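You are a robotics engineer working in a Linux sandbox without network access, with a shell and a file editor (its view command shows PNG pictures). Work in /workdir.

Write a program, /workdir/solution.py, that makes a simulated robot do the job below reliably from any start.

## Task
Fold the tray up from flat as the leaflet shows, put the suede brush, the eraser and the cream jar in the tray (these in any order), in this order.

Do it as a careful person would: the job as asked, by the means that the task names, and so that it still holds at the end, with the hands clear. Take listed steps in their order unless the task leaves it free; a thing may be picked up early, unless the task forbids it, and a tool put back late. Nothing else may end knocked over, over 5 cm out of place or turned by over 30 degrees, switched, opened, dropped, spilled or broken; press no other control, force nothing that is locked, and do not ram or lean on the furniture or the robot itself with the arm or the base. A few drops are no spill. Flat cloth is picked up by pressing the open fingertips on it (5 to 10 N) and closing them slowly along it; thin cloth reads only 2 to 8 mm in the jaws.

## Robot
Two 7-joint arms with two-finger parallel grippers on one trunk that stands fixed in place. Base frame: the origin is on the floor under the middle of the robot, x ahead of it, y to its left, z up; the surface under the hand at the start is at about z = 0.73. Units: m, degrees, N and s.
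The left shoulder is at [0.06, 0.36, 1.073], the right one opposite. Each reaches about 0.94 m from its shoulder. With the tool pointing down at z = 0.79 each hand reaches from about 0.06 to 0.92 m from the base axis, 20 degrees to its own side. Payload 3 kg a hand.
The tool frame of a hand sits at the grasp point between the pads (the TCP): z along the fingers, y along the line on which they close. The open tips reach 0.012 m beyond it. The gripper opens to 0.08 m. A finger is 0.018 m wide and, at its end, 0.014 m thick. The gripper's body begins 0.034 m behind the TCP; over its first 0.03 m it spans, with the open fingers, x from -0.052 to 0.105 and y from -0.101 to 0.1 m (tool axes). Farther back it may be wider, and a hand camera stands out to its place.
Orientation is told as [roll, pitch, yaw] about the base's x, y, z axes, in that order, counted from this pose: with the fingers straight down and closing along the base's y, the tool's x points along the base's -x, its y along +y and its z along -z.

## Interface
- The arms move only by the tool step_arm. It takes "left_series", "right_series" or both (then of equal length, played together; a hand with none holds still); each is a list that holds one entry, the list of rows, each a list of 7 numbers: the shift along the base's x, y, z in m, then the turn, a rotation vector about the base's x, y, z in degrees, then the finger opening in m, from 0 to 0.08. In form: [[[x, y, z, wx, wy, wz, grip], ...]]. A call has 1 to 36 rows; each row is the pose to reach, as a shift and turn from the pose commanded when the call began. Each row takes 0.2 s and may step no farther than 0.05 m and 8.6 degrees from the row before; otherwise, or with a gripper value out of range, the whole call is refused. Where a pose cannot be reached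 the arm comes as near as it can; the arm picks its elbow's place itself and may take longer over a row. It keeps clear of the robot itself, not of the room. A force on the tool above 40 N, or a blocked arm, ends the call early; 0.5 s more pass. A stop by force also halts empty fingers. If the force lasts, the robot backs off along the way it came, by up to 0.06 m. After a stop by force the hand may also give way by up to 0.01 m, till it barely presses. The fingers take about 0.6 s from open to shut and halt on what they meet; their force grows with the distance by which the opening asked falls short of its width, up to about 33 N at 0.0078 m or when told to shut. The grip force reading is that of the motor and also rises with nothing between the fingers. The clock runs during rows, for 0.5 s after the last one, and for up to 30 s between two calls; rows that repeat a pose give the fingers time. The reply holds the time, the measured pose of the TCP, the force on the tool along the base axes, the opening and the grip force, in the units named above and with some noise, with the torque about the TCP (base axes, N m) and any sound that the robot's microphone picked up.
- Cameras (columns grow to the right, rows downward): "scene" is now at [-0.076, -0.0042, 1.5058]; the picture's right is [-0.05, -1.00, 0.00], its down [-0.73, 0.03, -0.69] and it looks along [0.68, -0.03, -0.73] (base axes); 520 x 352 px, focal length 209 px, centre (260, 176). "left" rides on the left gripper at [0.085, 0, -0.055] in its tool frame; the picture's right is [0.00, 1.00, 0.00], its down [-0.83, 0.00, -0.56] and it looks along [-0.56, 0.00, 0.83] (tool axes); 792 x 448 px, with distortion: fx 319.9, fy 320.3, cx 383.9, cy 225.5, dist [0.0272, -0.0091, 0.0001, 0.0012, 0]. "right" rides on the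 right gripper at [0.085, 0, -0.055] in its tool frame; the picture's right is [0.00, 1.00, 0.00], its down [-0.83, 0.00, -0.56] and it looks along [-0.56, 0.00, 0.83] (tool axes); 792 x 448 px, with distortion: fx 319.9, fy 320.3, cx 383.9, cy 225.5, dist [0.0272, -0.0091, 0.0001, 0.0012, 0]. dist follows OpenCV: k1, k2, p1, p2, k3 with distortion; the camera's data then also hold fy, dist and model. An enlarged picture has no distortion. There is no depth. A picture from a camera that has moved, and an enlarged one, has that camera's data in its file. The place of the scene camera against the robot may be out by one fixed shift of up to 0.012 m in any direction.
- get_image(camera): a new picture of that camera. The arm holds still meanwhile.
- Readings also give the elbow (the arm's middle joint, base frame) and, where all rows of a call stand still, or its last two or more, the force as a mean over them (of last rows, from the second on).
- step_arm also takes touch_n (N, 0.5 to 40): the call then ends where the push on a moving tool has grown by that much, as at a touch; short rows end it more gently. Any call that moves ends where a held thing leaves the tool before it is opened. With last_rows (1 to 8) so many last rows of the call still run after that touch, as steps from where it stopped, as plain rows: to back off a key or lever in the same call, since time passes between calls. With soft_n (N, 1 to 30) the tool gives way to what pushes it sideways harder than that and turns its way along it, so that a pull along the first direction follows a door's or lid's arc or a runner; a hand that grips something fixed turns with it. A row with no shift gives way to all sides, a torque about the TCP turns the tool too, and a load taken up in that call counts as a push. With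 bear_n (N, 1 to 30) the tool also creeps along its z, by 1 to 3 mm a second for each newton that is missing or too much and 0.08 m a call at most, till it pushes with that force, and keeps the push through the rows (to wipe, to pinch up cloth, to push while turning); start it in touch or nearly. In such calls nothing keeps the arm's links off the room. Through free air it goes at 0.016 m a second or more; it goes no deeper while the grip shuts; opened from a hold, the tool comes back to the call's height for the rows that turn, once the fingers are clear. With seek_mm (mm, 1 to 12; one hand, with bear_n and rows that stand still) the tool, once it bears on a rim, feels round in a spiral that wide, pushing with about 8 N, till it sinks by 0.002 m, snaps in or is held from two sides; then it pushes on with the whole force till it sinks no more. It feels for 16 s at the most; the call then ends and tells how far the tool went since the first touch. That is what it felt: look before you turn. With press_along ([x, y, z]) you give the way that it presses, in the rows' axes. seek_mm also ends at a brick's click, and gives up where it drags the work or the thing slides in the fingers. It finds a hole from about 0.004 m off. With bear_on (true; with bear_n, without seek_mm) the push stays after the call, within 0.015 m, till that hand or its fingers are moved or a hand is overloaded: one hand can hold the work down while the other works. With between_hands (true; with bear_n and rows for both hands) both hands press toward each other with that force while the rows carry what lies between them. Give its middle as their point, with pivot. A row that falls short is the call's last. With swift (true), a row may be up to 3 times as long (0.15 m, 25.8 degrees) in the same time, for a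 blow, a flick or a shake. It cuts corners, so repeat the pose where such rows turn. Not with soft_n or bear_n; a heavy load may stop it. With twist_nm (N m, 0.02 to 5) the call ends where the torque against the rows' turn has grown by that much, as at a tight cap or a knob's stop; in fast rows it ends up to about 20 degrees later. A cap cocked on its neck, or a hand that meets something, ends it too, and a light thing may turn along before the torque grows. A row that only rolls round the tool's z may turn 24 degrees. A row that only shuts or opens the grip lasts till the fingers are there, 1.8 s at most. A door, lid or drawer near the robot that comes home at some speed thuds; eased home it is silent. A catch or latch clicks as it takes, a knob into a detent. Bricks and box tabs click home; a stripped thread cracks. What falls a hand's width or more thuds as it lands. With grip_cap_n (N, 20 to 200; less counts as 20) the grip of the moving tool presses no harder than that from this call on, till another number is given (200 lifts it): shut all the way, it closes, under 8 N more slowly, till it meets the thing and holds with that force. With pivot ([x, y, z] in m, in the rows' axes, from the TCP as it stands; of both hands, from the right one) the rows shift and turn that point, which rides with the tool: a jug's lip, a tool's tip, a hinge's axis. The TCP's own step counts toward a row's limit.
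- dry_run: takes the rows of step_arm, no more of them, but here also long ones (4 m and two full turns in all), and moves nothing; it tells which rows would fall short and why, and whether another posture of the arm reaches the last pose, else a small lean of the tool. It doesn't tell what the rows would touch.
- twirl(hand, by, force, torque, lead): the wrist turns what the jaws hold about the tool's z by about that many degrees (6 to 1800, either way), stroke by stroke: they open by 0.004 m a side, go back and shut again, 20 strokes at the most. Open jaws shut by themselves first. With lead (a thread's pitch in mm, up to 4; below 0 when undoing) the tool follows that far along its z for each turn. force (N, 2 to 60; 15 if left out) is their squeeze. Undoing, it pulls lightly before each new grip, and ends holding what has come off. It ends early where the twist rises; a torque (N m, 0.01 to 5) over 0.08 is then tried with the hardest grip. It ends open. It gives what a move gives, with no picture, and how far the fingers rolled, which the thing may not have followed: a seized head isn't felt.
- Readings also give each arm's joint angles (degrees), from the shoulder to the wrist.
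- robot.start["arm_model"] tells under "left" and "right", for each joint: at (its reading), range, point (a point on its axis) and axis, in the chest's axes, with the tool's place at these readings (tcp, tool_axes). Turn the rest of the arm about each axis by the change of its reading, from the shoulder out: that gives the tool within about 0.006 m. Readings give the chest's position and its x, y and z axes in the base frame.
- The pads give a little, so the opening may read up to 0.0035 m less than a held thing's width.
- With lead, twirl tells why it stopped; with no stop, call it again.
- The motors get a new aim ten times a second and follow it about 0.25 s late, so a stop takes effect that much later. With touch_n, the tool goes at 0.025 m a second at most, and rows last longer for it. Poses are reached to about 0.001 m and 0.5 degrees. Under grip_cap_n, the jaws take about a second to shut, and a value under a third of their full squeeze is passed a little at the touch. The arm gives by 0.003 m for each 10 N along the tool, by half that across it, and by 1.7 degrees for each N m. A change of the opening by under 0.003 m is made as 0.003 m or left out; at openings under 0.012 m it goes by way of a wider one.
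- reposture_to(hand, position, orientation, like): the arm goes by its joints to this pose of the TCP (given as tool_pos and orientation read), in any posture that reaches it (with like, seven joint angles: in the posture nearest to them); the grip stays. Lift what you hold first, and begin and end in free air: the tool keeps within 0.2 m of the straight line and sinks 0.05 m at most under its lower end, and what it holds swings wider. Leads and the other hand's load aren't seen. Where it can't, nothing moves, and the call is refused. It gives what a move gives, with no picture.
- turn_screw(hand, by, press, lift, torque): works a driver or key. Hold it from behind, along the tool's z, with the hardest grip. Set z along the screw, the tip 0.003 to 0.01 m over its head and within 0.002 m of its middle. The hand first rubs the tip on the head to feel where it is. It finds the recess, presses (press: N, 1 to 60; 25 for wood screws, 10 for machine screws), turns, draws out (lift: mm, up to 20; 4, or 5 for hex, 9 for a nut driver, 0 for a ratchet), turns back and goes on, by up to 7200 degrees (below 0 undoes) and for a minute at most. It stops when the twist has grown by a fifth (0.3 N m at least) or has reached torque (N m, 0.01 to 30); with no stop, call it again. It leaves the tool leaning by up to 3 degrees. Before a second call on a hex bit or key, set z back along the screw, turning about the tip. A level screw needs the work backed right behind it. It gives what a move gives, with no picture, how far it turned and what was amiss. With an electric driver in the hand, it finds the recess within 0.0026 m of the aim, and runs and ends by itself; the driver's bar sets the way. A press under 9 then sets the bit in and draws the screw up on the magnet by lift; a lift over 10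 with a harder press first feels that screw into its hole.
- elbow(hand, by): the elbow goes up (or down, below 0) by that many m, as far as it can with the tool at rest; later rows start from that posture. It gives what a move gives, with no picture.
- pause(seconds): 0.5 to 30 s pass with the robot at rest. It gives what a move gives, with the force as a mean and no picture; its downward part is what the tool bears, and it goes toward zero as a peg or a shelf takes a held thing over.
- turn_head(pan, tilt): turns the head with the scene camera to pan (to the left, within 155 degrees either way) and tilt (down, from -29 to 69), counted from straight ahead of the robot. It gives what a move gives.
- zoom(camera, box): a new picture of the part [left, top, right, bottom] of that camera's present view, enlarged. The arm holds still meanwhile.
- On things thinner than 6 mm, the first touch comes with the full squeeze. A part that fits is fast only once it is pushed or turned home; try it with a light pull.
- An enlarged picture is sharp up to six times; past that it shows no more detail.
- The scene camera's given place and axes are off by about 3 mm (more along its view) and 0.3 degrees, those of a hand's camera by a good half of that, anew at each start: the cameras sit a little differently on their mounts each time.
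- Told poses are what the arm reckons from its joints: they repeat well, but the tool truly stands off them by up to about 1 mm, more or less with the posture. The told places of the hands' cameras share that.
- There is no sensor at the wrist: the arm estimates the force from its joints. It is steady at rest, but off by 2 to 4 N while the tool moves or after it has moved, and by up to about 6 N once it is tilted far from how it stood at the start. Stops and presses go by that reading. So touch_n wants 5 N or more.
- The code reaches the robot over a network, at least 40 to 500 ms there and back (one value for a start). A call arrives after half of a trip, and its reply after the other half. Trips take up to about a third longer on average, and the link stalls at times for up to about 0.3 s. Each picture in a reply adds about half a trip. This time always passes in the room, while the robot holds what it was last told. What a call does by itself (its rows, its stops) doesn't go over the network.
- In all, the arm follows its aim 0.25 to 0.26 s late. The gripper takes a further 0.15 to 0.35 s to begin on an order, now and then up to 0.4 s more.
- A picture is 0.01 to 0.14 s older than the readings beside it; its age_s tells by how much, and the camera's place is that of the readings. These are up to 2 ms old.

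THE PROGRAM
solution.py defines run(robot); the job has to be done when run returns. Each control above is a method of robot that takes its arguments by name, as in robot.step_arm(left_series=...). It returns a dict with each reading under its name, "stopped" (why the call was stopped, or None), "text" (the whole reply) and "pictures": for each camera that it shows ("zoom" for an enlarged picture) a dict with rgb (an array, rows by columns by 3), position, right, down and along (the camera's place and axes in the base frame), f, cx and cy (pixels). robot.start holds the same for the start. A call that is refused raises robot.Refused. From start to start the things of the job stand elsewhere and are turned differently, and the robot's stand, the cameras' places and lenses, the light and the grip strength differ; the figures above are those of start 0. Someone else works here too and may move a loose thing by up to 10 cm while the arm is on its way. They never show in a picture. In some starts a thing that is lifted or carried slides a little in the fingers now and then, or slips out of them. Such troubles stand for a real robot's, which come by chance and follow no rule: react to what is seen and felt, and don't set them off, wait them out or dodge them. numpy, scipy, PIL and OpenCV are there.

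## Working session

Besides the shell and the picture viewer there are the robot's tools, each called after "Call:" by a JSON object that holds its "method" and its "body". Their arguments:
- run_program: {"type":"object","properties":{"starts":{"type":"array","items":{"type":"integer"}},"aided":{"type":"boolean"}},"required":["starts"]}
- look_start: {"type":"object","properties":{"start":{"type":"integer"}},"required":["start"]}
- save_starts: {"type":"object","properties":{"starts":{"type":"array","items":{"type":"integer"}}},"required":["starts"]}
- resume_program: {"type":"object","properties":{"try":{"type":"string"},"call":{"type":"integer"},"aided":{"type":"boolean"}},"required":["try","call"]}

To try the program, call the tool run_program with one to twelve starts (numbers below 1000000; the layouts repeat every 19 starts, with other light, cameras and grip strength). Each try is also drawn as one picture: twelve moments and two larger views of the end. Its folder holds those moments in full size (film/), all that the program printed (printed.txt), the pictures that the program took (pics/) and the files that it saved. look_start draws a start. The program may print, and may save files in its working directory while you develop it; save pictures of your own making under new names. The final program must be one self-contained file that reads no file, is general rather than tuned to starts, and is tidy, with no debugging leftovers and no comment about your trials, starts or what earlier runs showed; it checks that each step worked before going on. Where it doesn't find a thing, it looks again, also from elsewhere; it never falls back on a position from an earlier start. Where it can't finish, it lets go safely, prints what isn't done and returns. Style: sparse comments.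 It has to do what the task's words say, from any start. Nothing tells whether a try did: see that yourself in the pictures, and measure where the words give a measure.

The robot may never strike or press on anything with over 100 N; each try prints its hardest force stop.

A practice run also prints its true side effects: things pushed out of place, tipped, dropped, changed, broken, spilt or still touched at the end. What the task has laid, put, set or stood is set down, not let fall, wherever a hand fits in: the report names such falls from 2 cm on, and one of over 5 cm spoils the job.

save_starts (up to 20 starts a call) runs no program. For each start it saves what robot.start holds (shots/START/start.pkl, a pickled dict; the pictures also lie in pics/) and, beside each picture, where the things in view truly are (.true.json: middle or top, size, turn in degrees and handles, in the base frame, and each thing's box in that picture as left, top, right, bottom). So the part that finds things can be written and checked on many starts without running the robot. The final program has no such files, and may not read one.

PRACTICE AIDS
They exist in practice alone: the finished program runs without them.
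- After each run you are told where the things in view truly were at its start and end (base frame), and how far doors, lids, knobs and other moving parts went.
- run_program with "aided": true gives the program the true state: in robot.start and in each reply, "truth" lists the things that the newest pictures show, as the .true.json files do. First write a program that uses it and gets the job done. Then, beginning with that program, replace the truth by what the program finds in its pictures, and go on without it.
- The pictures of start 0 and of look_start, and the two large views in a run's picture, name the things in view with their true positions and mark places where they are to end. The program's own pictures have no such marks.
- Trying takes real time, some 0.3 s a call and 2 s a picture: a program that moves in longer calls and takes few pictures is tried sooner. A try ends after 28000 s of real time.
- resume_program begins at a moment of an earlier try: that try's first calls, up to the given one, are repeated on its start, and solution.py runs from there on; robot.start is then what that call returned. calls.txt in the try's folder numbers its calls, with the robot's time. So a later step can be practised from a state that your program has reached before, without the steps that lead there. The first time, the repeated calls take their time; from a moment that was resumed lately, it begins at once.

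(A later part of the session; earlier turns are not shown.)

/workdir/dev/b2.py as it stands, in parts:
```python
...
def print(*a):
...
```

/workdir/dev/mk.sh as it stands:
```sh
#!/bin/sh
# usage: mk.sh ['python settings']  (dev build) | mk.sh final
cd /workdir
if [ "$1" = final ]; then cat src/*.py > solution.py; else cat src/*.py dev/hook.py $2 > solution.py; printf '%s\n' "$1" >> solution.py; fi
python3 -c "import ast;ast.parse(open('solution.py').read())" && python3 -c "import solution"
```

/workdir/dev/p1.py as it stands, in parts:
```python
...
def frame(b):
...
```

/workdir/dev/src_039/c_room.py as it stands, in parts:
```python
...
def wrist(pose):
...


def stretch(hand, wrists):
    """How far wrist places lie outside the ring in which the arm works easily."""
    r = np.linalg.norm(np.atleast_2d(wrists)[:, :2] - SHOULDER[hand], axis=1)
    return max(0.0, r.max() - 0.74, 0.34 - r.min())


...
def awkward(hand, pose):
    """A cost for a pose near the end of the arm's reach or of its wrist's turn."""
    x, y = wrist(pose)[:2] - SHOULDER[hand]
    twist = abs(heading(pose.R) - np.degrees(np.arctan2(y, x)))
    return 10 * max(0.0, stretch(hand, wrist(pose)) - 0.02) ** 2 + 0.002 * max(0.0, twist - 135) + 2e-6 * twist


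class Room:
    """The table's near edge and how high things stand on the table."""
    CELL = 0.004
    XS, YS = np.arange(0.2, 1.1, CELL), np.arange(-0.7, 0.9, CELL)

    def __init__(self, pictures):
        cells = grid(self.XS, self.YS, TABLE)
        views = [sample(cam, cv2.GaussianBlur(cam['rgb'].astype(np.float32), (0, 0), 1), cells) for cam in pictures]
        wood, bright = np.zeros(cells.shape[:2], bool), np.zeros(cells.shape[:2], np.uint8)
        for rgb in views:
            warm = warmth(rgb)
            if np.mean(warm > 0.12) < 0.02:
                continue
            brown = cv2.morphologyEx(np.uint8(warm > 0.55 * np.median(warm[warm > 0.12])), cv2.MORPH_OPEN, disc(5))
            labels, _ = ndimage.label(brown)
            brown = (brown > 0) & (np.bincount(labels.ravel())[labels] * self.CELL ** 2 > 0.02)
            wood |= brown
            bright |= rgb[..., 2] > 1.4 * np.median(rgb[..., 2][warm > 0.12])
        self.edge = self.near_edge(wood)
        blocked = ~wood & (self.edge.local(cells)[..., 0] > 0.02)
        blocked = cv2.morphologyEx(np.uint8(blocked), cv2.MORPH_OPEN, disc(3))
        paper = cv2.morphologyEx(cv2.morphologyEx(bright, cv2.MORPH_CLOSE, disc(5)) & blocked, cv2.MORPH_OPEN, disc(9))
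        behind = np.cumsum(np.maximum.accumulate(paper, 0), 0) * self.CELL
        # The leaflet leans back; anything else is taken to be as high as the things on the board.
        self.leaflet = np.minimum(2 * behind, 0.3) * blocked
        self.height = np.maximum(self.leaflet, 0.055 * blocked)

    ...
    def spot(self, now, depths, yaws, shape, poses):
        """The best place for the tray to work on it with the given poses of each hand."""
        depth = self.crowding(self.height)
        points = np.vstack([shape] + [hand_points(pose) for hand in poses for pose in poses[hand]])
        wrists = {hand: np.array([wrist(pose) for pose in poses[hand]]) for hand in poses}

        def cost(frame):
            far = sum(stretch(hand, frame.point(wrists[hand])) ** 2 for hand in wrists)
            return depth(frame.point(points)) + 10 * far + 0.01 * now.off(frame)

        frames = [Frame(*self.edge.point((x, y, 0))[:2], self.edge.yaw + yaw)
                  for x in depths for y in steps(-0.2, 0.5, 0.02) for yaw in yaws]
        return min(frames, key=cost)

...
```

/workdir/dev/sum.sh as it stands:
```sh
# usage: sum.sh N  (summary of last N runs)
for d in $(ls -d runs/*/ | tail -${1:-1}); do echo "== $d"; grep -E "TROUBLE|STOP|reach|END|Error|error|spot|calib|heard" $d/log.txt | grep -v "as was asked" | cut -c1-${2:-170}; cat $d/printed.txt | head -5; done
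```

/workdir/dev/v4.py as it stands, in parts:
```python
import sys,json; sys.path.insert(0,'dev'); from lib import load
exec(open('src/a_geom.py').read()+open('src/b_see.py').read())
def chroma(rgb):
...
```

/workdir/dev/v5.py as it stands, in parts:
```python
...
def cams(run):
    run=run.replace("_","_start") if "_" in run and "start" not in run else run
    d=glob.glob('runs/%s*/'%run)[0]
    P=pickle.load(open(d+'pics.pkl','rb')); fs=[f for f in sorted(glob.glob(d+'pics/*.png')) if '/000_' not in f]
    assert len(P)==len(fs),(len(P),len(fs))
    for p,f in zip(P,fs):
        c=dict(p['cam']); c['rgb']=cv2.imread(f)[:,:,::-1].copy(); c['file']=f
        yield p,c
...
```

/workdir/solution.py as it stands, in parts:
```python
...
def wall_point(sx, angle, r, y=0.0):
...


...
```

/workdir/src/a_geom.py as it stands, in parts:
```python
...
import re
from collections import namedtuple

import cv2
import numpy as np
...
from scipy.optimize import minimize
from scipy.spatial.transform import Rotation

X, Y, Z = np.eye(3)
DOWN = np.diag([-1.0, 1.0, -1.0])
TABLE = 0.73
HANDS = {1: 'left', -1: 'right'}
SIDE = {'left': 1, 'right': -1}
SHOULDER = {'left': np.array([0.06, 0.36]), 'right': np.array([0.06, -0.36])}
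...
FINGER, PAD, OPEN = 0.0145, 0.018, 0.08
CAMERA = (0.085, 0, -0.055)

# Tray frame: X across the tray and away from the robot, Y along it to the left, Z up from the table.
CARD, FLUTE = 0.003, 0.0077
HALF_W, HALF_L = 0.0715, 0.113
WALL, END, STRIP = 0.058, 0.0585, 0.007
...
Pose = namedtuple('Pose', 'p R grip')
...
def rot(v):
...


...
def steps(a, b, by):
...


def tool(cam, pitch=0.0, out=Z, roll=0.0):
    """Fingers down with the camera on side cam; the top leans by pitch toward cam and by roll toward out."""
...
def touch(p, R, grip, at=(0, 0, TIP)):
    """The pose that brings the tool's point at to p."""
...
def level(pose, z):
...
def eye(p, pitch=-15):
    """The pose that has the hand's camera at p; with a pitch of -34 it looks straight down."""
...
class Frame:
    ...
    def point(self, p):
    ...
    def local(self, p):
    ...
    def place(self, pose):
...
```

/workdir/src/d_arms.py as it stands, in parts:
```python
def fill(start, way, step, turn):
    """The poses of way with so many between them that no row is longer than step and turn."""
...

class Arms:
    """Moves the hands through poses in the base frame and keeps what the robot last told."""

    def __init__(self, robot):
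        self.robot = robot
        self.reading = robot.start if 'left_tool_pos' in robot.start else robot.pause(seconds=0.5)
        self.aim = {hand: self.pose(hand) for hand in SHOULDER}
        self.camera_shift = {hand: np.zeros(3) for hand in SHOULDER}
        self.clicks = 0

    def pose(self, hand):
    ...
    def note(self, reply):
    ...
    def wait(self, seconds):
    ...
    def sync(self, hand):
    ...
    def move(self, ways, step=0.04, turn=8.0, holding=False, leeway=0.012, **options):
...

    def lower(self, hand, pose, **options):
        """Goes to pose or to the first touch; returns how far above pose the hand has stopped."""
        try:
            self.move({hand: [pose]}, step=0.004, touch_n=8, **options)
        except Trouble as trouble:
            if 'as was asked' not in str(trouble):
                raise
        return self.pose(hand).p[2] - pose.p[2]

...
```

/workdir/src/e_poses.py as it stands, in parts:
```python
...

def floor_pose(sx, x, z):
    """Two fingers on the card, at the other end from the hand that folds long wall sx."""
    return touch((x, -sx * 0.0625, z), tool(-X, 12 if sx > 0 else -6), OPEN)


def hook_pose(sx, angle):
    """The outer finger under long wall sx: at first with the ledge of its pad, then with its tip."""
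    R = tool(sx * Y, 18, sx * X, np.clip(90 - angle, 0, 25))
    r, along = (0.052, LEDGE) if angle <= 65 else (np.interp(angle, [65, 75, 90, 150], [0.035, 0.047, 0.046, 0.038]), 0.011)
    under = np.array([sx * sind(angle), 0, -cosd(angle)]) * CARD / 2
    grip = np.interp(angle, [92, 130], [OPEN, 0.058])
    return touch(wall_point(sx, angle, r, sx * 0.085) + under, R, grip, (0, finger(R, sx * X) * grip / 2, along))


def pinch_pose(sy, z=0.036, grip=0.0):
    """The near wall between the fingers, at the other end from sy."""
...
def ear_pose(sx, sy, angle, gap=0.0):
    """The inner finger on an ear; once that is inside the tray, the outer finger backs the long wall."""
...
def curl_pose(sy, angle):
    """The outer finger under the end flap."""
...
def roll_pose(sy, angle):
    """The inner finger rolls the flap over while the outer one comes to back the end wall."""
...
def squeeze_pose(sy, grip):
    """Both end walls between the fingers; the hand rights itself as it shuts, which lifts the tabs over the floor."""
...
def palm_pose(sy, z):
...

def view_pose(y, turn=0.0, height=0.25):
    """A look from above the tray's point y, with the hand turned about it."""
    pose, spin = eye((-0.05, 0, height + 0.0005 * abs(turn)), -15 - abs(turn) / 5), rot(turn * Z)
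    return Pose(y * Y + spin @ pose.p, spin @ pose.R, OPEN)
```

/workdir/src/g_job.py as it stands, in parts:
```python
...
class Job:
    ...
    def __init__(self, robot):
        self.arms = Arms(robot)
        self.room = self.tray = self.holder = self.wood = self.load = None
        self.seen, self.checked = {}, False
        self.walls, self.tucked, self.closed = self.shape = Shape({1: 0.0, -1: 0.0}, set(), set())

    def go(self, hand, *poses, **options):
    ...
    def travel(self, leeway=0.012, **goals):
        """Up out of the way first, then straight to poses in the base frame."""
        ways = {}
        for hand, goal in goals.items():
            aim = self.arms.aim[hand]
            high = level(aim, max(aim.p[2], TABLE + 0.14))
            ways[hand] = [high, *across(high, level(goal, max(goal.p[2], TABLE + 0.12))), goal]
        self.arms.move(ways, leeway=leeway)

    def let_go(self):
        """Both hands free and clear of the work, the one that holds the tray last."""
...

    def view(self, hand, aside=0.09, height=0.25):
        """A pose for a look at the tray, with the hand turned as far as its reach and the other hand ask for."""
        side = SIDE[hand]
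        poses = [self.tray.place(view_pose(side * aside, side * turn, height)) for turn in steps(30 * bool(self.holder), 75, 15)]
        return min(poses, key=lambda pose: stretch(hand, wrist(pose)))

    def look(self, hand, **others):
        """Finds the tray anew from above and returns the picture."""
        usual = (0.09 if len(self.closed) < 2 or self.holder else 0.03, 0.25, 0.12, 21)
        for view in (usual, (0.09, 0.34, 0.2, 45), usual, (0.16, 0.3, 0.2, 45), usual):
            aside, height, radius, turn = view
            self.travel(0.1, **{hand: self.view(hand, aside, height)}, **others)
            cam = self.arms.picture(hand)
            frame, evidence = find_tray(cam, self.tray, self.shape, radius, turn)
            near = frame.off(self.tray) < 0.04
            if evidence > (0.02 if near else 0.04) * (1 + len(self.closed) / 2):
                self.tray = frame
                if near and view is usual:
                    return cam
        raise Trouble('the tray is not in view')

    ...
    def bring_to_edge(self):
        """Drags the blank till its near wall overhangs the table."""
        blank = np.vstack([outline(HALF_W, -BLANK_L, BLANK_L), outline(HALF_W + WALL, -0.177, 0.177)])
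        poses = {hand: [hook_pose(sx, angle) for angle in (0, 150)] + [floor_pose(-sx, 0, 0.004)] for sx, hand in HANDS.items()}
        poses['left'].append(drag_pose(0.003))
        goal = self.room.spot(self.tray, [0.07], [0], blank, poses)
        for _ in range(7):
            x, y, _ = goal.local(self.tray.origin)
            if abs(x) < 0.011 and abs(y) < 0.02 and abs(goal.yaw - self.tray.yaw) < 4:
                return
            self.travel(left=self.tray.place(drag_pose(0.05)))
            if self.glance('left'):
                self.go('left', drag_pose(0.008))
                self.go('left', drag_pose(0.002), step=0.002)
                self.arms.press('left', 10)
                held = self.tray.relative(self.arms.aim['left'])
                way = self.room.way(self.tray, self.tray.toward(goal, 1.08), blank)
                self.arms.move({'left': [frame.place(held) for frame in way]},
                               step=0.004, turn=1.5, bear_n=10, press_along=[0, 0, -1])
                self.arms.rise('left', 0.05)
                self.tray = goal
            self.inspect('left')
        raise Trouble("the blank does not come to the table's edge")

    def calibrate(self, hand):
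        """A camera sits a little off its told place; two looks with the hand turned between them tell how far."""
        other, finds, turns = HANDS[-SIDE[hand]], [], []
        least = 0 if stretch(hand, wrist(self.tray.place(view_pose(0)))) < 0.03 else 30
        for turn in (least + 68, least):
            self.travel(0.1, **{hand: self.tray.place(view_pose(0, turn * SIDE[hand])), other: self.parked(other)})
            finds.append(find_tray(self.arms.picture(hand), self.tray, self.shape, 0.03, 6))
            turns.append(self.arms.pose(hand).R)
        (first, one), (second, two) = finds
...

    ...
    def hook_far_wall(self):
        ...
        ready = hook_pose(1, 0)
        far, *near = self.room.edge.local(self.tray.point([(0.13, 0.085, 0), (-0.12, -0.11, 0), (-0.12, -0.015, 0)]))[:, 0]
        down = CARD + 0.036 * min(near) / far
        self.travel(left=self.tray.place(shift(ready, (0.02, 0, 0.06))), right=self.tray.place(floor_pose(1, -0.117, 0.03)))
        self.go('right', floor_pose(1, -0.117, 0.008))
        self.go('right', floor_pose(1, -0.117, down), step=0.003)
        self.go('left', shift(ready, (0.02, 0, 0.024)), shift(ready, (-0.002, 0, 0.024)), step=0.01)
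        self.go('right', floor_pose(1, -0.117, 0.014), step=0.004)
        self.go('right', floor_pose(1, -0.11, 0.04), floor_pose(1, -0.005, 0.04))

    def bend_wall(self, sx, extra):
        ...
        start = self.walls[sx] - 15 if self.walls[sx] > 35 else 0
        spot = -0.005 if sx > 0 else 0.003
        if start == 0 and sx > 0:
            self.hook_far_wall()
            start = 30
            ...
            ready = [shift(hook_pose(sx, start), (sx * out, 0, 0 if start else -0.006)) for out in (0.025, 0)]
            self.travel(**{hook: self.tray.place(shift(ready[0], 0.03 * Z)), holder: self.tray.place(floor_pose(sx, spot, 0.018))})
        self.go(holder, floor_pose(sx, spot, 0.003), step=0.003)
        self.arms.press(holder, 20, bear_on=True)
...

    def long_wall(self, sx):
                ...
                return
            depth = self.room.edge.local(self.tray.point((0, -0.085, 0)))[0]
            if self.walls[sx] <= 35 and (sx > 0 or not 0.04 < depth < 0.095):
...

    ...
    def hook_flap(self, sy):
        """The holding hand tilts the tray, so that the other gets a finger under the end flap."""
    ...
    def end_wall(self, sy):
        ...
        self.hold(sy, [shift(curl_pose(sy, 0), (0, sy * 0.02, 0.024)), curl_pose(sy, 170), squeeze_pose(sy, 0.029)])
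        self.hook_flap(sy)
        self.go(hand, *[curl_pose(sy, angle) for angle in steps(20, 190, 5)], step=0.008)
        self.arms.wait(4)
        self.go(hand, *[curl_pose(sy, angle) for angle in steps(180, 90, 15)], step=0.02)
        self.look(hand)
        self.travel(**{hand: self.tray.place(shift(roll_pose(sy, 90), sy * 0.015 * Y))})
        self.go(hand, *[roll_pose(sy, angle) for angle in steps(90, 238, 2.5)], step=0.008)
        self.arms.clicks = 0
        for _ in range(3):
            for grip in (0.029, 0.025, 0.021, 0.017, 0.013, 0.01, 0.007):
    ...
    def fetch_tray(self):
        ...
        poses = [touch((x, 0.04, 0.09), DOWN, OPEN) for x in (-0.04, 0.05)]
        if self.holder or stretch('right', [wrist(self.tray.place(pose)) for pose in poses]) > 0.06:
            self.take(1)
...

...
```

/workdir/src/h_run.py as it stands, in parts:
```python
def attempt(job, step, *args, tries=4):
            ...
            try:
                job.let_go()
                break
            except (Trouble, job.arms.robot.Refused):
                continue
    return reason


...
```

View /workdir/dev/t.png

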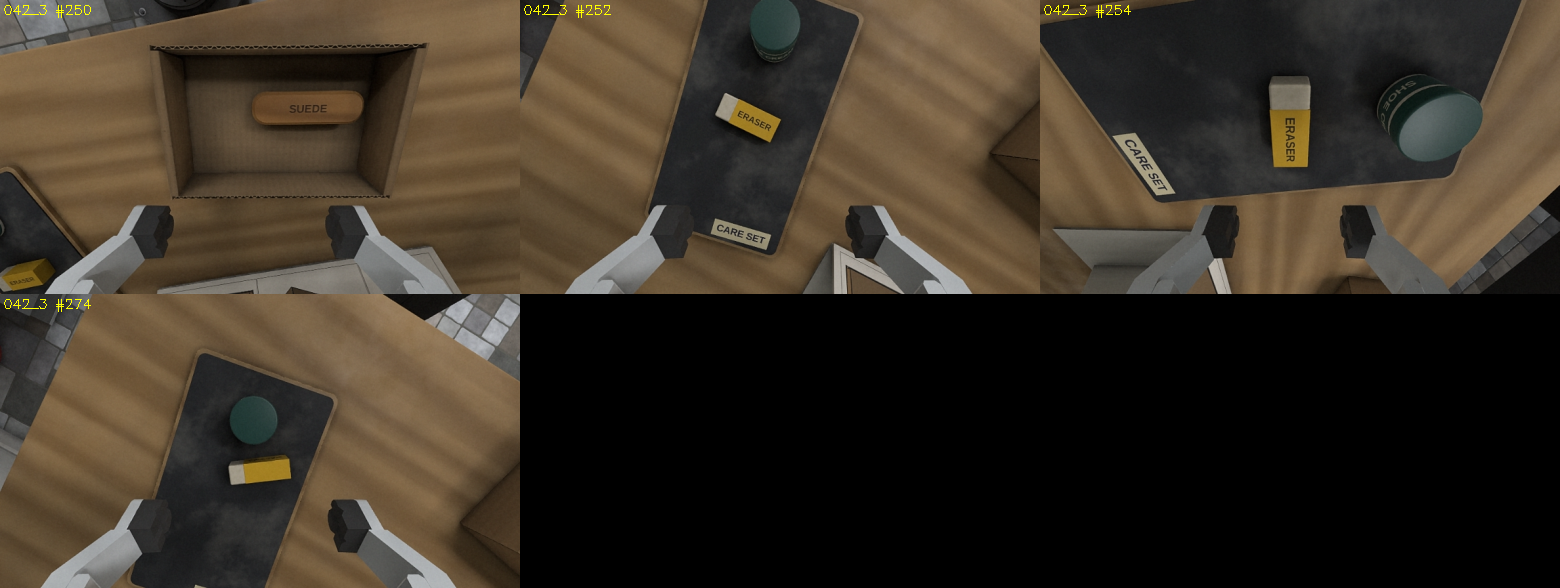

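```bash
cd /workdir && cp -r src dev/src_042 && python3 - <<'E'
def sub(f, a, b, n=1):
    s=open(f).read(); assert s.count(a)>=1,(f,a); 
    if n==1: assert s.count(a)==1,(f,a,s.count(a))
    open(f,'w').write(s.replace(a,b))
g='src/a_geom.py'; c='src/c_room.py'; d='src/d_arms.py'; e='src/e_poses.py'; j='src/g_job.py'
sub(g,"from scipy.spatial.transform import Rotation\n","from scipy.spatial.distance import cdist\nfrom scipy.spatial.transform import Rotation\n")
sub(g,"CAMERA = (0.085, 0, -0.055)\n","""CAMERA = (0.085, 0, -0.055)
# The hand and its wrist as balls: x, y, z in the tool's frame, and radius.
BALLS = np.array([(0, y, -0.07, 0.04) for y in (-0.07, -0.035, 0, 0.035, 0.07)] +
                 [(0, 0, z, 0.06) for z in (-0.14, -0.2, -0.26)] + [(0.085, 0, -0.065, 0.025)])
""")
sub(c,'''def stretch(hand, wrists):
    """How far wrist places lie outside the ring in which the arm works easily."""
    r = np.linalg.norm(np.atleast_2d(wrists)[:, :2] - SHOULDER[hand], axis=1)
    return max(0.0, r.max() - 0.74, 0.34 - r.min())
''','''def stretch(hand, pose):
    """How far the wrist lies outside the ring in which the arm works easily.

    Fingers that point away from the shoulder need more distance, or the wrist straightens and flips over.
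    """
    out = wrist(pose)[:2] - SHOULDER[hand]
    r = np.linalg.norm(out)
    return max(0.0, r - 0.74, 0.34 - r, 0.22 + 0.6 * pose.R[:2, 2] @ out / r - r)


def apart(one, other):
    """The gap between two hands."""
    a, b = (pose.p + BALLS[:, :3] @ pose.R.T for pose in (one, other))
    return (cdist(a, b) - BALLS[:, 3] - BALLS[:, 3, None]).min()
''')
sub(c,"stretch(hand, wrist(pose)) - 0.02","stretch(hand, pose) - 0.02")
sub(c,"""        wrists = {hand: np.array([wrist(pose) for pose in poses[hand]]) for hand in poses}
""","")
sub(c,"sum(stretch(hand, frame.point(wrists[hand])) ** 2 for hand in wrists)","sum(max(stretch(hand, frame.place(pose)) for pose in poses[hand]) ** 2 for hand in poses)")
sub(c,"""        behind = np.cumsum(""","""        paper = ndimage.binary_dilation(large(paper, 0.006 / self.CELL ** 2), iterations=20, mask=blocked)
        behind = np.cumsum(""")
sub(c,"""            labels, _ = ndimage.label(brown)
            brown = (brown > 0) & (np.bincount(labels.ravel())[labels] * self.CELL ** 2 > 0.02)
            wood |= brown
""","""            wood |= large(brown, 0.02 / self.CELL ** 2)
""")
sub(c,'''class Room:''','''def large(mask, cells):
    labels, _ = ndimage.label(mask)
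    return (mask > 0) & (np.bincount(labels.ravel())[labels] > cells)


class Room:''')
sub(e,'''def floor_pose(sx, x, z):
    """Two fingers on the card, at the other end from the hand that folds long wall sx."""
    return touch((x, -sx * 0.0625, z), tool(-X, 12 if sx > 0 else -6), OPEN)
''','''def seesaw_pose(z):
    """Two fingers on the near wall, where it overhangs the table."""
    return touch((-0.117, -0.055, z), tool(-X, 12), OPEN)


def floor_pose(sx, z):
    """One finger on the floor and one on the end flap, at the other end from the hand that folds long wall sx."""
    x, pitch = (-0.005, 12) if sx > 0 else (0.003, -6)
    return touch((x, -sx * 0.08, z), tool(-X, pitch), OPEN)
''')
sub(e,"R = tool(sx * Y, 18, sx * X,","R = tool(sx * Y, np.interp(angle, [55, 90], [8, 18]), sx * X,")
sub(e,"wall_point(sx, angle, r, sx * 0.085)","wall_point(sx, angle, r, sx * 0.068)")
sub(e,"def view_pose(y, turn=0.0, height=0.25):","def view_pose(y, turn=0.0, height=0.265):")
sub(e,"eye((-0.05, 0, height + 0.0005 * abs(turn)), -15 - abs(turn) / 5)","eye((-0.05, 0, height + 0.0003 * abs(turn)), -19 - abs(turn) / 7)")
sub(d,'''class Arms:''','''def closest(left, right):
    """The least gap between the hands as they go through these rows together."""
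    count = max(len(left), len(right))
    return min(apart(a, b) for a, b in zip(left + left[-1:] * count, right + right[-1:] * count))


class Arms:''')
sub(d,'''    def lower(self, hand, pose''','''    def pass_by(self, ways, **options):
        """Moves both hands together, or one after the other where that keeps them farther apart."""
        left, right = ([self.aim[hand]] + fill(self.aim[hand], ways[hand], 0.04, 8) for hand in ('left', 'right'))
        plans = [(closest(left, right), ['left right']),
                 (closest(left, right[:1] * len(left) + right), ['left', 'right']),
                 (closest(left[:1] * len(right) + left, right), ['right', 'left'])]
        for hands in max(plans, key=lambda plan: min(round(plan[0], 3), 0.03))[1]:
            self.move({hand: ways[hand] for hand in hands.split()}, **options)

    def unwind(self, hand, pose):
        """Brings an arm whose wrist has flipped over to pose in the posture that it began with."""
        if abs(self.reading[hand + '_joint angles'][4]) > 110:
            angles = Rotation.from_matrix(pose.R @ DOWN).as_euler('xyz', degrees=True)
            self.note(self.robot.reposture_to(hand=hand, position=pose.p.tolist(), orientation=angles.tolist(),
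                                              like=list(self.first[hand + '_joint angles'])))
            self.sync(hand)

    def lower(self, hand, pose''')
sub(d,"self.reading = robot.start if","self.first = self.reading = robot.start if")
sub(j,"        self.arms.move(ways, leeway=leeway)\n","        (self.arms.pass_by if len(ways) == 2 else self.arms.move)(ways, leeway=leeway)\n")
sub(j,'''    def view(self, hand, aside=0.09, height=0.25):''','''    def view(self, hand, other, aside, height):''')
sub(j,"return min(poses, key=lambda pose: stretch(hand, wrist(pose)))","return min(poses, key=lambda pose: stretch(hand, pose) + 5 * max(0.0, 0.03 - apart(pose, other)))")
sub(j,"0.03, 0.25, 0.12, 21)\n","0.03, 0.265, 0.12, 21)\n        other = {**self.arms.aim, **others}[HANDS[-SIDE[hand]]]\n")
sub(j,"self.view(hand, aside, height)","self.view(hand, other, aside, height)")
sub(j,"[floor_pose(-sx, 0, 0.004)]","[floor_pose(-sx, 0.004)]")
sub(j,"stretch(hand, wrist(self.tray.place(view_pose(0))))","stretch(hand, self.tray.place(view_pose(0)))")
sub(j,"stretch('right', [wrist(self.tray.place(pose)) for pose in poses]) > 0.06","max(stretch('right', self.tray.place(pose)) for pose in poses) > 0.06")
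sub(j,'''        far, *near = self.room.edge.local(self.tray.point([(0.13, 0.085, 0), (-0.12, -0.11, 0), (-0.12, -0.015, 0)]))[:, 0]''','''        far, *near = self.room.edge.local(self.tray.point([(0.13, 0.068, 0), (-0.12, -0.102, 0), (-0.12, -0.008, 0)]))[:, 0]''')
sub(j,"floor_pose(1, -0.117, 0.03)","seesaw_pose(0.03)")
sub(j,"floor_pose(1, -0.117, 0.008)","seesaw_pose(0.008)")
sub(j,"floor_pose(1, -0.117, down)","seesaw_pose(down)")
sub(j,"floor_pose(1, -0.117, 0.014)","seesaw_pose(0.014)")
sub(j,"floor_pose(1, -0.11, 0.04), floor_pose(1, -0.005, 0.04)","seesaw_pose(0.04), floor_pose(1, 0.04)")
sub(j,"        spot = -0.005 if sx > 0 else 0.003\n","")
sub(j,"floor_pose(sx, spot, 0.018)","floor_pose(sx, 0.018)")
sub(j,"floor_pose(sx, spot, 0.003)","floor_pose(sx, 0.003)")
sub(j,"self.tray.point((0, -0.085, 0))","self.tray.point((0, -0.068, 0))")
sub(j,'''        self.hook_flap(sy)
        self.go(hand, *[curl_pose(sy, angle) for angle in steps(20, 190, 5)], step=0.008)
        self.arms.wait(4)
        self.go(hand, *[curl_pose(sy, angle) for angle in steps(180, 90, 15)], step=0.02)
        self.look(hand)
''','''        if sy not in self.curled:
            self.hook_flap(sy)
            self.go(hand, *[curl_pose(sy, angle) for angle in steps(20, 190, 5)], step=0.008)
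            self.arms.wait(4)
            self.curled.add(sy)
            self.arms.clicks = 0
            self.go(hand, *[curl_pose(sy, angle) for angle in steps(180, 90, 15)], step=0.02)
            self.look(hand)
''')
sub(j,'''        self.arms.clicks = 0
        for _ in range(3):''','''        for _ in range(3):''')
sub(j,"self.seen, self.checked = {}, False","self.seen, self.curled, self.checked = {}, set(), False")
sub('src/h_run.py','''            try:
                job.let_go()
                break
            except (Trouble, job.arms.robot.Refused):
                continue
''','''            with suppress(Trouble, job.arms.robot.Refused):
                job.let_go()
                break
        for hand in SHOULDER:
            with suppress(job.arms.robot.Refused):
                job.arms.unwind(hand, level(job.arms.aim[hand]._replace(R=DOWN), TABLE + 0.3))
''')
sub(g,"from collections import namedtuple\n","from collections import namedtuple\nfrom contextlib import suppress\n")
E
sh dev/mk.sh final && python3 - <<'E'
import sys; sys.path.insert(0,'dev')
from v5 import *
from solution import *
import glob,time
ims=[]
for d in sorted(glob.glob('runs/042_*'))+['runs/038_start0','runs/041_start5']:
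    cs=[c for p,c in cams(d[5:]) if p['n']<=6][:4]
    r=Room(cs); h=r.height
    im=np.uint8(np.clip(h/0.3,0,1)**0.5*255)[::-1,::-1]
    im=cv2.cvtColor(im,cv2.COLOR_GRAY2BGR); cv2.putText(im,d[9:],(3,14),0,0.45,(0,255,255),1); ims.append(im)
cv2.imwrite('dev/t.png',np.vstack([np.hstack(ims[:5]),np.hstack(ims[5:])]))
for sx in (1,-1):
    print([round(apart(hook_pose(sx,a),floor_pose(sx,0.003)),3) for a in (0,30,60,75,90,110,130,150,170)])
    print([round(np.linalg.norm(wrist(hook_pose(sx,a))-wrist(floor_pose(sx,0.003))),3) for a in (0,30,60,75,90,110,130,150,170)])
for z in (0.036,0.13): print([round(apart(view_pose(0.09,t),pinch_pose(1,z)),3) for t in (0,15,30,45,60,75)])
print([round(apart(ear_pose(sx,1,a),pinch_pose(1)),3) for sx in (1,-1) for a in (0,90,150)], [round(apart(p,pinch_pose(1)),3) for p in (curl_pose(1,190),roll_pose(1,238),squeeze_pose(1,0.029),palm_pose(1,0.005))])
E
```

```text
[np.float64(0.035), np.float64(0.039), np.float64(0.04), np.float64(0.04), np.float64(0.032), np.float64(0.03), np.float64(0.027), np.float64(0.024), np.float64(0.023)]
[np.float64(0.286), np.float64(0.28), np.float64(0.27), np.float64(0.256), np.float64(0.235), np.float64(0.231), np.float64(0.228), np.float64(0.225), np.float64(0.224)]
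[np.float64(0.029), np.float64(0.033), np.float64(0.036), np.float64(0.038), np.float64(0.031), np.float64(0.029), np.float64(0.026), np.float64(0.025), np.float64(0.024)]
[np.float64(0.267), np.float64(0.261), np.float64(0.252), np.float64(0.241), np.float64(0.227), np.float64(0.224), np.float64(0.222), np.float64(0.22), np.float64(0.219)]
[np.float64(0.072), np.float64(0.092), np.float64(0.104), np.float64(0.098), np.float64(0.095), np.float64(0.096)]
[np.float64(0.036), np.float64(0.052), np.float64(0.071), np.float64(0.077), np.float64(0.074), np.float64(0.074)]
[np.float64(0.191), np.float64(0.138), np.float64(0.105), np.float64(0.183), np.float64(0.131), np.float64(0.098)] [np.float64(0.005), np.float64(0.019), np.float64(0.023), np.float64(0.043)]
```

View /workdir/dev/t.png

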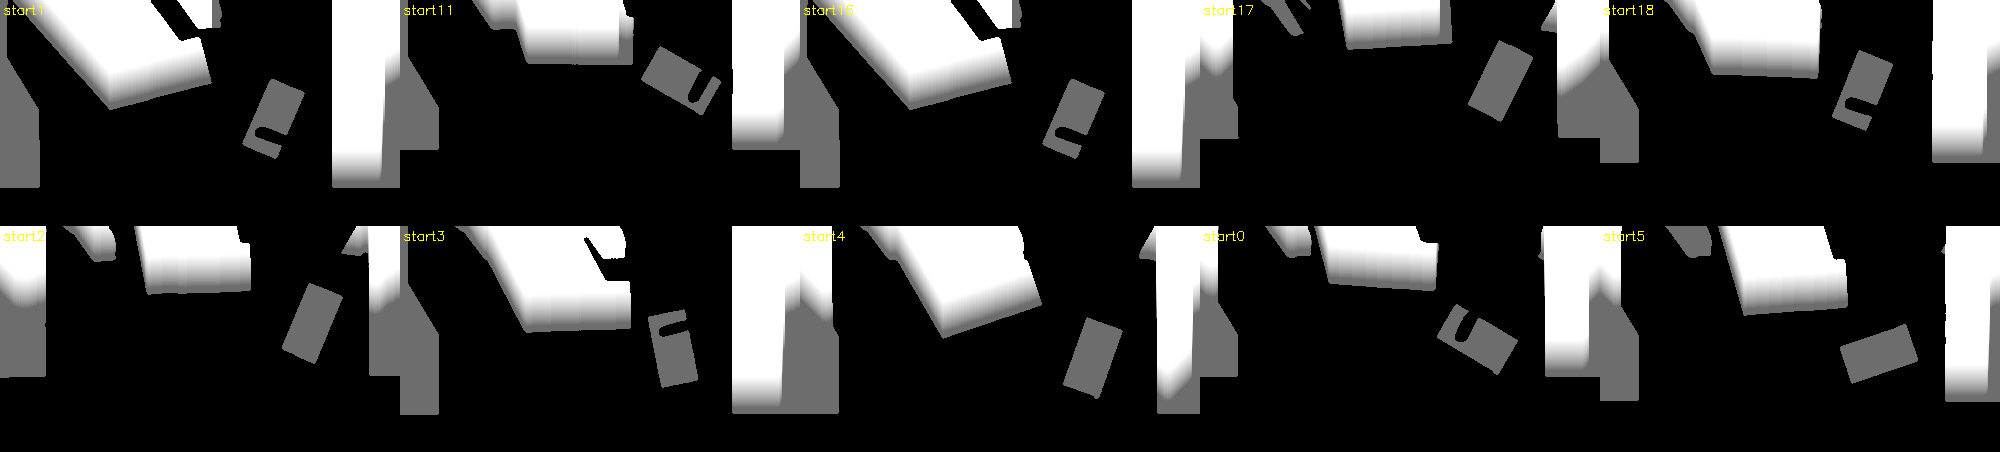

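```bash
cd /workdir && python3 - <<'E'
def sub(f, a, b, n=1):
    s=open(f).read(); assert s.count(a)==1,(f,a,s.count(a))
    open(f,'w').write(s.replace(a,b))
sub('src/a_geom.py',"[(0.085, 0, -0.065, 0.025)])","[(0.085, 0, -0.065, 0.025), (-0.035, 0, -0.06, 0.022)])")
sub('src/g_job.py',"steps(30 * bool(self.holder), 75, 15)","steps(0, 75, 15)")
sub('src/g_job.py',"5 * max(0.0, 0.03 - apart(pose, other))","2 * max(0.0, 0.095 - apart(pose, other))")
sub('dev/v5.py',"d=glob.glob('runs/%s*/'%run)[0]","d=(glob.glob('runs/%s/'%run)+glob.glob('runs/%s*/'%run))[0]")
E
sh dev/mk.sh final && python3 - <<'E'
from solution import *
def oldview(y,turn):
    pose, spin = eye((-0.05, 0, 0.25 + 0.0005 * abs(turn)), -15 - abs(turn) / 5), rot(turn * Z)
    return Pose(y * Y + spin @ pose.p, spin @ pose.R, OPEN)
for name,l0,r1 in (('old',oldview(0.09,30),oldview(-0.09,0)),('new',view_pose(0.09,30),view_pose(-0.09,-30)),('new45',view_pose(0.09,30),view_pose(-0.09,-45))):
    r0=pinch_pose(1,0.134,0.035); l1=pinch_pose(-1,0.13,0.05)
    L=[l0]+fill(l0,[l1],.04,8); R=[r0]+fill(r0,[r1],.04,8)
    print(name,[int(1000*apart(a,b)) for a,b in zip(L+L[-1:]*5,R+R[-1:]*5)], closest(L,R[:1]*len(L)+R), closest(L[:1]*len(R)+L,R))
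for z in (0.036,0.13): print([int(1000*apart(view_pose(0.09,t),pinch_pose(1,z))) for t in (0,15,30,45,60,75)])
E
```

```text
old [68, 62, 58, 38, 25, 19, -6, -24, -24, -6, 19, 25, 39, 45, 47, 39, 32, 32] 0.018320032229437483 -0.02754546523208712
new [69, 63, 61, 43, 30, 23, 4, -15, -24, -15, 4, 25, 31, 45, 63, 65, 70, 70, 70, 70, 70, 70] 0.020100012775760456 0.0048705879627353454
new45 [69, 64, 62, 45, 31, 25, 8, -11, -21, -16, 1, 25, 30, 41, 57, 63, 66, 77, 77, 77, 77, 77] 0.020100012775760456 0.011479876911248188
[72, 91, 104, 98, 95, 95]
[35, 51, 70, 77, 73, 73]
```

```bash
cd /workdir && sh dev/mk.sh "STRICT=False; VERBOSE=('end_wall','long_wall','ears','put','prepare','fetch_tray')" && sed -i 's/| grep -v "as was asked"/| grep -v -E "as was asked|held thing left the tool$|calib|click, click"/; s/cut -c1/sed "s,| [bfl][wb][=e].*,," | cut -c1/' dev/sum.sh && cat dev/sum.sh
```

```text
# usage: sum.sh N  (summary of last N runs)
for d in $(ls -d runs/*/ | tail -${1:-1}); do echo "== $d"; grep -E "TROUBLE|STOP|reach|END|Error|error|spot|calib|heard" $d/log.txt | grep -v -E "as was asked|held thing left the tool$|calib|click, click" | sed "s,| [bfl][wb][=e].*,," | cut -c1-${2:-170}; cat $d/printed.txt | head -5; done
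```

Call:
{"method": "run_program", "body": {"starts": [1,4,17,18,6,7,8,9,10,12,13,14], "aided": true}}

```text
start 1: the program ran to its end; ended at 707 s after 317 calls; force stops 0; side effects: none; picture: runs/045_start1/film.png
truly, at the start (base frame, m): tray middle [0.545, 0.108, 0.731], turned -70.0 degrees; suede brush middle [0.53, -0.305, 0.755], turned -120.0 degrees; tray inside top [0.549, 0.109, 0.733], turned -70.0 degrees; eraser middle [0.596, -0.35, 0.75], turned -131.0 degrees; cream jar middle [0.668, -0.399, 0.76], turned -124.0 degrees; tray back wall middle [0.639, 0.143, 0.731], turned to 0.0 degrees (shut 90.0, open 0.0); tray left outer wall middle [0.496, 0.242, 0.731], turned to 0.0 degrees (shut 90.0, open 0.0); tray left back ear middle [0.589, 0.276, 0.731], turned to 0.0 degrees (shut 90.0, open 0.0); tray left wall top middle [0.484, 0.272, 0.731], turned to 0.0 degrees (shut 90.0, open 0.0); small black work board middle [0.592, -0.347, 0.735], turned -124.0 degrees; tray front wall middle [0.45, 0.073, 0.731], turned to 0.0 degrees (shut 90.0, open 0.0); tray left inner wall middle [0.473, 0.302, 0.731], turned to 0.0 degrees (shut 90.0, open 0.0); tray left front ear middle [0.403, 0.207, 0.731], turned to 0.0 degrees (shut 90.0, open 0.0); tray leaflet middle [0.837, 0.098, 0.863], turned -93.0 degrees; tray right outer wall middle [0.594, -0.026, 0.731], turned to 0.0 degrees (shut 90.0, open 0.0); tray right back ear middle [0.687, 0.009, 0.731], turned to 0.0 degrees (shut 90.0, open 0.0)
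truly, at the end (base frame, m): tray middle [0.504, 0.101, 0.731], turned -100.0 degrees; suede brush middle [0.485, 0.119, 0.748], turned -100.0 degrees; tray inside top [0.508, 0.1, 0.733], turned -100.0 degrees; eraser middle [0.52, 0.042, 0.743], turned 171.0 degrees; cream jar middle [0.545, 0.138, 0.753], turned -123.0 degrees; tray right wall top middle [0.486, -0.008, 0.79], turned to 89.2 degrees (shut 90.0, open 0.0); tray back wall middle [0.574, 0.089, 0.761], turned to 90.4 degrees (shut 90.0, open 0.0); tray right inner wall middle [0.487, -0.004, 0.761], turned to 90.1 degrees (shut 90.0, open 0.0); tray right outer wall middle [0.485, -0.011, 0.761], turned to 89.5 degrees (shut 90.0, open 0.0); tray front wall middle [0.434, 0.113, 0.761], turned to 90.3 degrees (shut 90.0, open 0.0); tray right front ear middle [0.447, -0.001, 0.759], turned to 89.6 degrees (shut 90.0, open 0.0); tray left wall top middle [0.522, 0.21, 0.789], turned to 90.6 degrees (shut 90.0, open 0.0); tray left inner wall middle [0.522, 0.206, 0.761], turned to 88.7 degrees (shut 90.0, open 0.0); tray left outer wall middle [0.523, 0.213, 0.761], turned to 89.5 degrees (shut 90.0, open 0.0); tray left front ear middle [0.484, 0.216, 0.759], turned to 89.6 degrees (shut 90.0, open 0.0); tray leaflet middle [0.837, 0.098, 0.863], turned -93.0 degrees
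truly, parts that move: tray back wall turns from 90 (shut) to 0 (open) degrees: 0 at the start, 0 to 157.7 on the way, 90.4 at the end; tray left outer wall turns from 90 (shut) to 0 (open) degrees: 0 at the start, -0.9 to 90.4 on the way, 89.5 at the end; tray left back ear turns from 90 (shut) to 0 (open) degrees: 0 at the start, -68 to 152.1 on the way, 89.6 at the end; tray left wall top turns from 90 (shut) to 0 (open) degrees: 0 at the start, 0 to 99 on the way, 90.6 at the end; tray front wall turns from 90 (shut) to 0 (open) degrees: 0 at the start, -0.7 to 157.5 on the way, 90.3 at the end; tray left inner wall turns from 90 (shut) to 0 (open) degrees: 0 at the start, 0 to 109.9 on the way, 88.7 at the end; tray left front ear turns from 90 (shut) to 0 (open) degrees: 0 at the start, -67.6 to 152.7 on the way, 89.6 at the end; tray right outer wall turns from 90 (shut) to 0 (open) degrees: 0 at the start, -2.1 to 90.5 on the way, 89.5 at the end

start 4: the program ran to its end; ended at 177 s after 97 calls; force stops 0; side effects: care tray back is still touched; picture: runs/045_start4/film.png
truly, at the start (base frame, m): tray middle [0.501, 0.215, 0.731], turned 78.0 degrees; suede brush middle [0.506, -0.241, 0.755], turned -106.0 degrees; tray inside top [0.497, 0.216, 0.733], turned 78.0 degrees; eraser middle [0.581, -0.268, 0.75], turned -117.0 degrees; cream jar middle [0.663, -0.298, 0.76], turned -110.0 degrees; tray front wall middle [0.6, 0.195, 0.731], turned to 0.0 degrees (shut 90.0, open 0.0); tray leaflet middle [0.808, 0.157, 0.863], turned -72.0 degrees; tray left front ear middle [0.569, 0.056, 0.731], turned to 0.0 degrees (shut 90.0, open 0.0); tray right front ear middle [0.628, 0.334, 0.731], turned to 0.0 degrees (shut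 90.0, open 0.0); tray left outer wall middle [0.472, 0.076, 0.731], turned to 0.0 degrees (shut 90.0, open 0.0); tray right outer wall middle [0.531, 0.355, 0.731], turned to 0.0 degrees (shut 90.0, open 0.0); tray left wall top middle [0.465, 0.044, 0.731], turned to 0.0 degrees (shut 90.0, open 0.0); small black work board middle [0.576, -0.266, 0.735], turned -110.0 degrees; tray back wall middle [0.403, 0.236, 0.731], turned to 0.0 degrees (shut 90.0, open 0.0); tray right wall top middle [0.537, 0.387, 0.731], turned to 0.0 degrees (shut 90.0, open 0.0); tray left inner wall middle [0.459, 0.013, 0.731], turned to 0.0 degrees (shut 90.0, open 0.0)
truly, at the end (base frame, m): tray middle [0.418, 0.225, 0.746], turned 98.0 degrees; suede brush middle [0.506, -0.241, 0.755], turned -106.0 degrees; tray inside top [0.414, 0.225, 0.749], turned 98.0 degrees; eraser middle [0.581, -0.268, 0.75], turned -117.0 degrees; cream jar middle [0.663, -0.298, 0.76], turned -110.0 degrees; tray right outer wall middle [0.398, 0.366, 0.746], turned to 0.0 degrees (shut 90.0, open 0.0); tray back wall middle [0.325, 0.213, 0.778], turned to 24.5 degrees (shut 90.0, open 0.0); tray left back ear middle [0.345, 0.072, 0.777], turned to 0.3 degrees (shut 90.0, open 0.0); tray right wall top middle [0.394, 0.398, 0.746], turned to 0.1 degrees (shut 90.0, open 0.0); tray right back ear middle [0.307, 0.353, 0.777], turned to -0.4 degrees (shut 90.0, open 0.0); tray right front ear middle [0.484, 0.376, 0.757], turned to -18.0 degrees (shut 90.0, open 0.0); tray front wall middle [0.493, 0.235, 0.76], turned to 88.7 degrees (shut 90.0, open 0.0); tray left outer wall middle [0.437, 0.084, 0.746], turned to 0.1 degrees (shut 90.0, open 0.0); tray right inner wall middle [0.39, 0.43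, 0.746], turned to 0.0 degrees (shut 90.0, open 0.0); tray left wall top middle [0.441, 0.052, 0.746], turned to 0.0 degrees (shut 90.0, open 0.0); tray left inner wall middle [0.445, 0.02, 0.747], turned to 0.0 degrees (shut 90.0, open 0.0)
truly, parts that move: tray front wall turns from 90 (shut) to 0 (open) degrees: 0 at the start, 0 to 151 on the way, 88.7 at the end; tray left front ear turns from 90 (shut) to 0 (open) degrees: 0 at the start, -44.8 to 0 on the way, -18.8 at the end; tray right front ear turns from 90 (shut) to 0 (open) degrees: 0 at the start, -44.8 to 0 on the way, -18 at the end; tray left outer wall turns from 90 (shut) to 0 (open) degrees: 0 at the start, 0 to 1 on the way, 0.1 at the end; tray right outer wall turns from 90 (shut) to 0 (open) degrees: 0 at the start, 0 to 0.5 on the way, 0 at the end; tray left wall top turns from 90 (shut) to 0 (open) degrees: 0 at the start, 0 to 0 on the way, 0 at the end; tray back wall turns from 90 (shut) to 0 (open) degrees: 0 at the start, -0.9 to 48.4 on the way, 24.5 at the end; tray right wall top turns from 90 (shut) to 0 (open) degrees: 0 at the start, 0 to 0.1 on the way, 0.1 at the end
Not done: the near long wall, the left ears, the right ears, the right end wall, the left end wall, setting it ready, and filling the tray (a pose is out of reach).

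start 17: the program ran to its end; ended at 599 s after 265 calls; force stops 0; side effects: none; picture: runs/045_start17/film.png
truly, at the start (base frame, m): tray middle [0.691, 0.164, 0.731], turned -90.0 degrees; suede brush middle [0.709, -0.263, 0.755], turned -113.0 degrees; tray inside top [0.695, 0.164, 0.733], turned -90.0 degrees; eraser middle [0.781, -0.299, 0.75], turned -124.0 degrees; cream jar middle [0.859, -0.337, 0.76], turned -117.0 degrees; tray front wall middle [0.591, 0.164, 0.731], turned to 0.0 degrees (shut 90.0, open 0.0); tray left front ear middle [0.592, 0.306, 0.731], turned to 0.0 degrees (shut 90.0, open 0.0); tray right front ear middle [0.592, 0.022, 0.731], turned to 0.0 degrees (shut 90.0, open 0.0); tray left outer wall middle [0.692, 0.306, 0.731], turned to 0.0 degrees (shut 90.0, open 0.0); tray left wall top middle [0.692, 0.339, 0.731], turned to 0.0 degrees (shut 90.0, open 0.0); tray right outer wall middle [0.691, 0.021, 0.731], turned to 0.0 degrees (shut 90.0, open 0.0); tray left inner wall middle [0.692, 0.37, 0.731], turned to 0.0 degrees (shut 90.0, open 0.0); tray right wall top middle [0.691, -0.011, 0.731], turned to 0.0 degrees (shut 90.0, open 0.0); tray back wall middle [0.792, 0.164, 0.731], turned to 0.0 degrees (shut 90.0, open 0.0); tray left back ear middle [0.791, 0.306, 0.731], turned to 0.0 degrees (shut 90.0, open 0.0); tray right inner wall middle [0.691, -0.043, 0.731], turned to 0.0 degrees (shut 90.0, open 0.0)
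truly, at the end (base frame, m): tray middle [0.63, 0.001, 0.731], turned -99.0 degrees; suede brush middle [0.619, 0.034, 0.748], turned -99.0 degrees; tray inside top [0.634, 0.001, 0.733], turned -99.0 degrees; eraser middle [0.646, -0.056, 0.743], turned 171.0 degrees; cream jar middle [0.667, 0.036, 0.753], turned -126.0 degrees; tray right wall top middle [0.612, -0.107, 0.79], turned to 88.9 degrees (shut 90.0, open 0.0); tray back wall middle [0.701, -0.01, 0.761], turned to 89.4 degrees (shut 90.0, open 0.0); tray right inner wall middle [0.613, -0.104, 0.761], turned to 90.4 degrees (shut 90.0, open 0.0); tray right outer wall middle [0.612, -0.111, 0.761], turned to 89.5 degrees (shut 90.0, open 0.0); tray right back ear middle [0.651, -0.114, 0.76], turned to 89.6 degrees (shut 90.0, open 0.0); tray front wall middle [0.56, 0.013, 0.761], turned to 90.0 degrees (shut 90.0, open 0.0); tray right front ear middle [0.573, -0.101, 0.759], turned to 89.6 degrees (shut 90.0, open 0.0); tray left wall top middle [0.648, 0.11, 0.79], turned to 90.2 degrees (shut 90.0, open 0.0); tray left inner wall middle [0.647, 0.106, 0.761], turned to 89.1 degrees (shut 90.0, open 0.0); tray left back ear middle [0.687, 0.104, 0.76], turned to 89.6 degrees (shut 90.0, open 0.0); tray left outer wall middle [0.649, 0.113, 0.761], turned to 89.5 degrees (shut 90.0, open 0.0)
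truly, parts that move: tray front wall turns from 90 (shut) to 0 (open) degrees: 0 at the start, -0.7 to 157.6 on the way, 90 at the end; tray left front ear turns from 90 (shut) to 0 (open) degrees: 0 at the start, -68 to 153 on the way, 89.6 at the end; tray right front ear turns from 90 (shut) to 0 (open) degrees: 0 at the start, -68 to 153 on the way, 89.6 at the end; tray left outer wall turns from 90 (shut) to 0 (open) degrees: 0 at the start, 0 to 90.4 on the way, 89.5 at the end; tray left wall top turns from 90 (shut) to 0 (open) degrees: 0 at the start, 0 to 99 on the way, 90.2 at the end; tray right outer wall turns from 90 (shut) to 0 (open) degrees: 0 at the start, 0 to 90.5 on the way, 89.5 at the end; tray left inner wall turns from 90 (shut) to 0 (open) degrees: 0 at the start, 0 to 108.7 on the way, 89.1 at the end; tray right wall top turns from 90 (shut) to 0 (open) degrees: 0 at the start, 0 to 99.1 on the way, 88.9 at the end

start 18: the program ran to its end; ended at 697 s after 289 calls; force stops 0; side effects: none; picture: runs/045_start18/film.png
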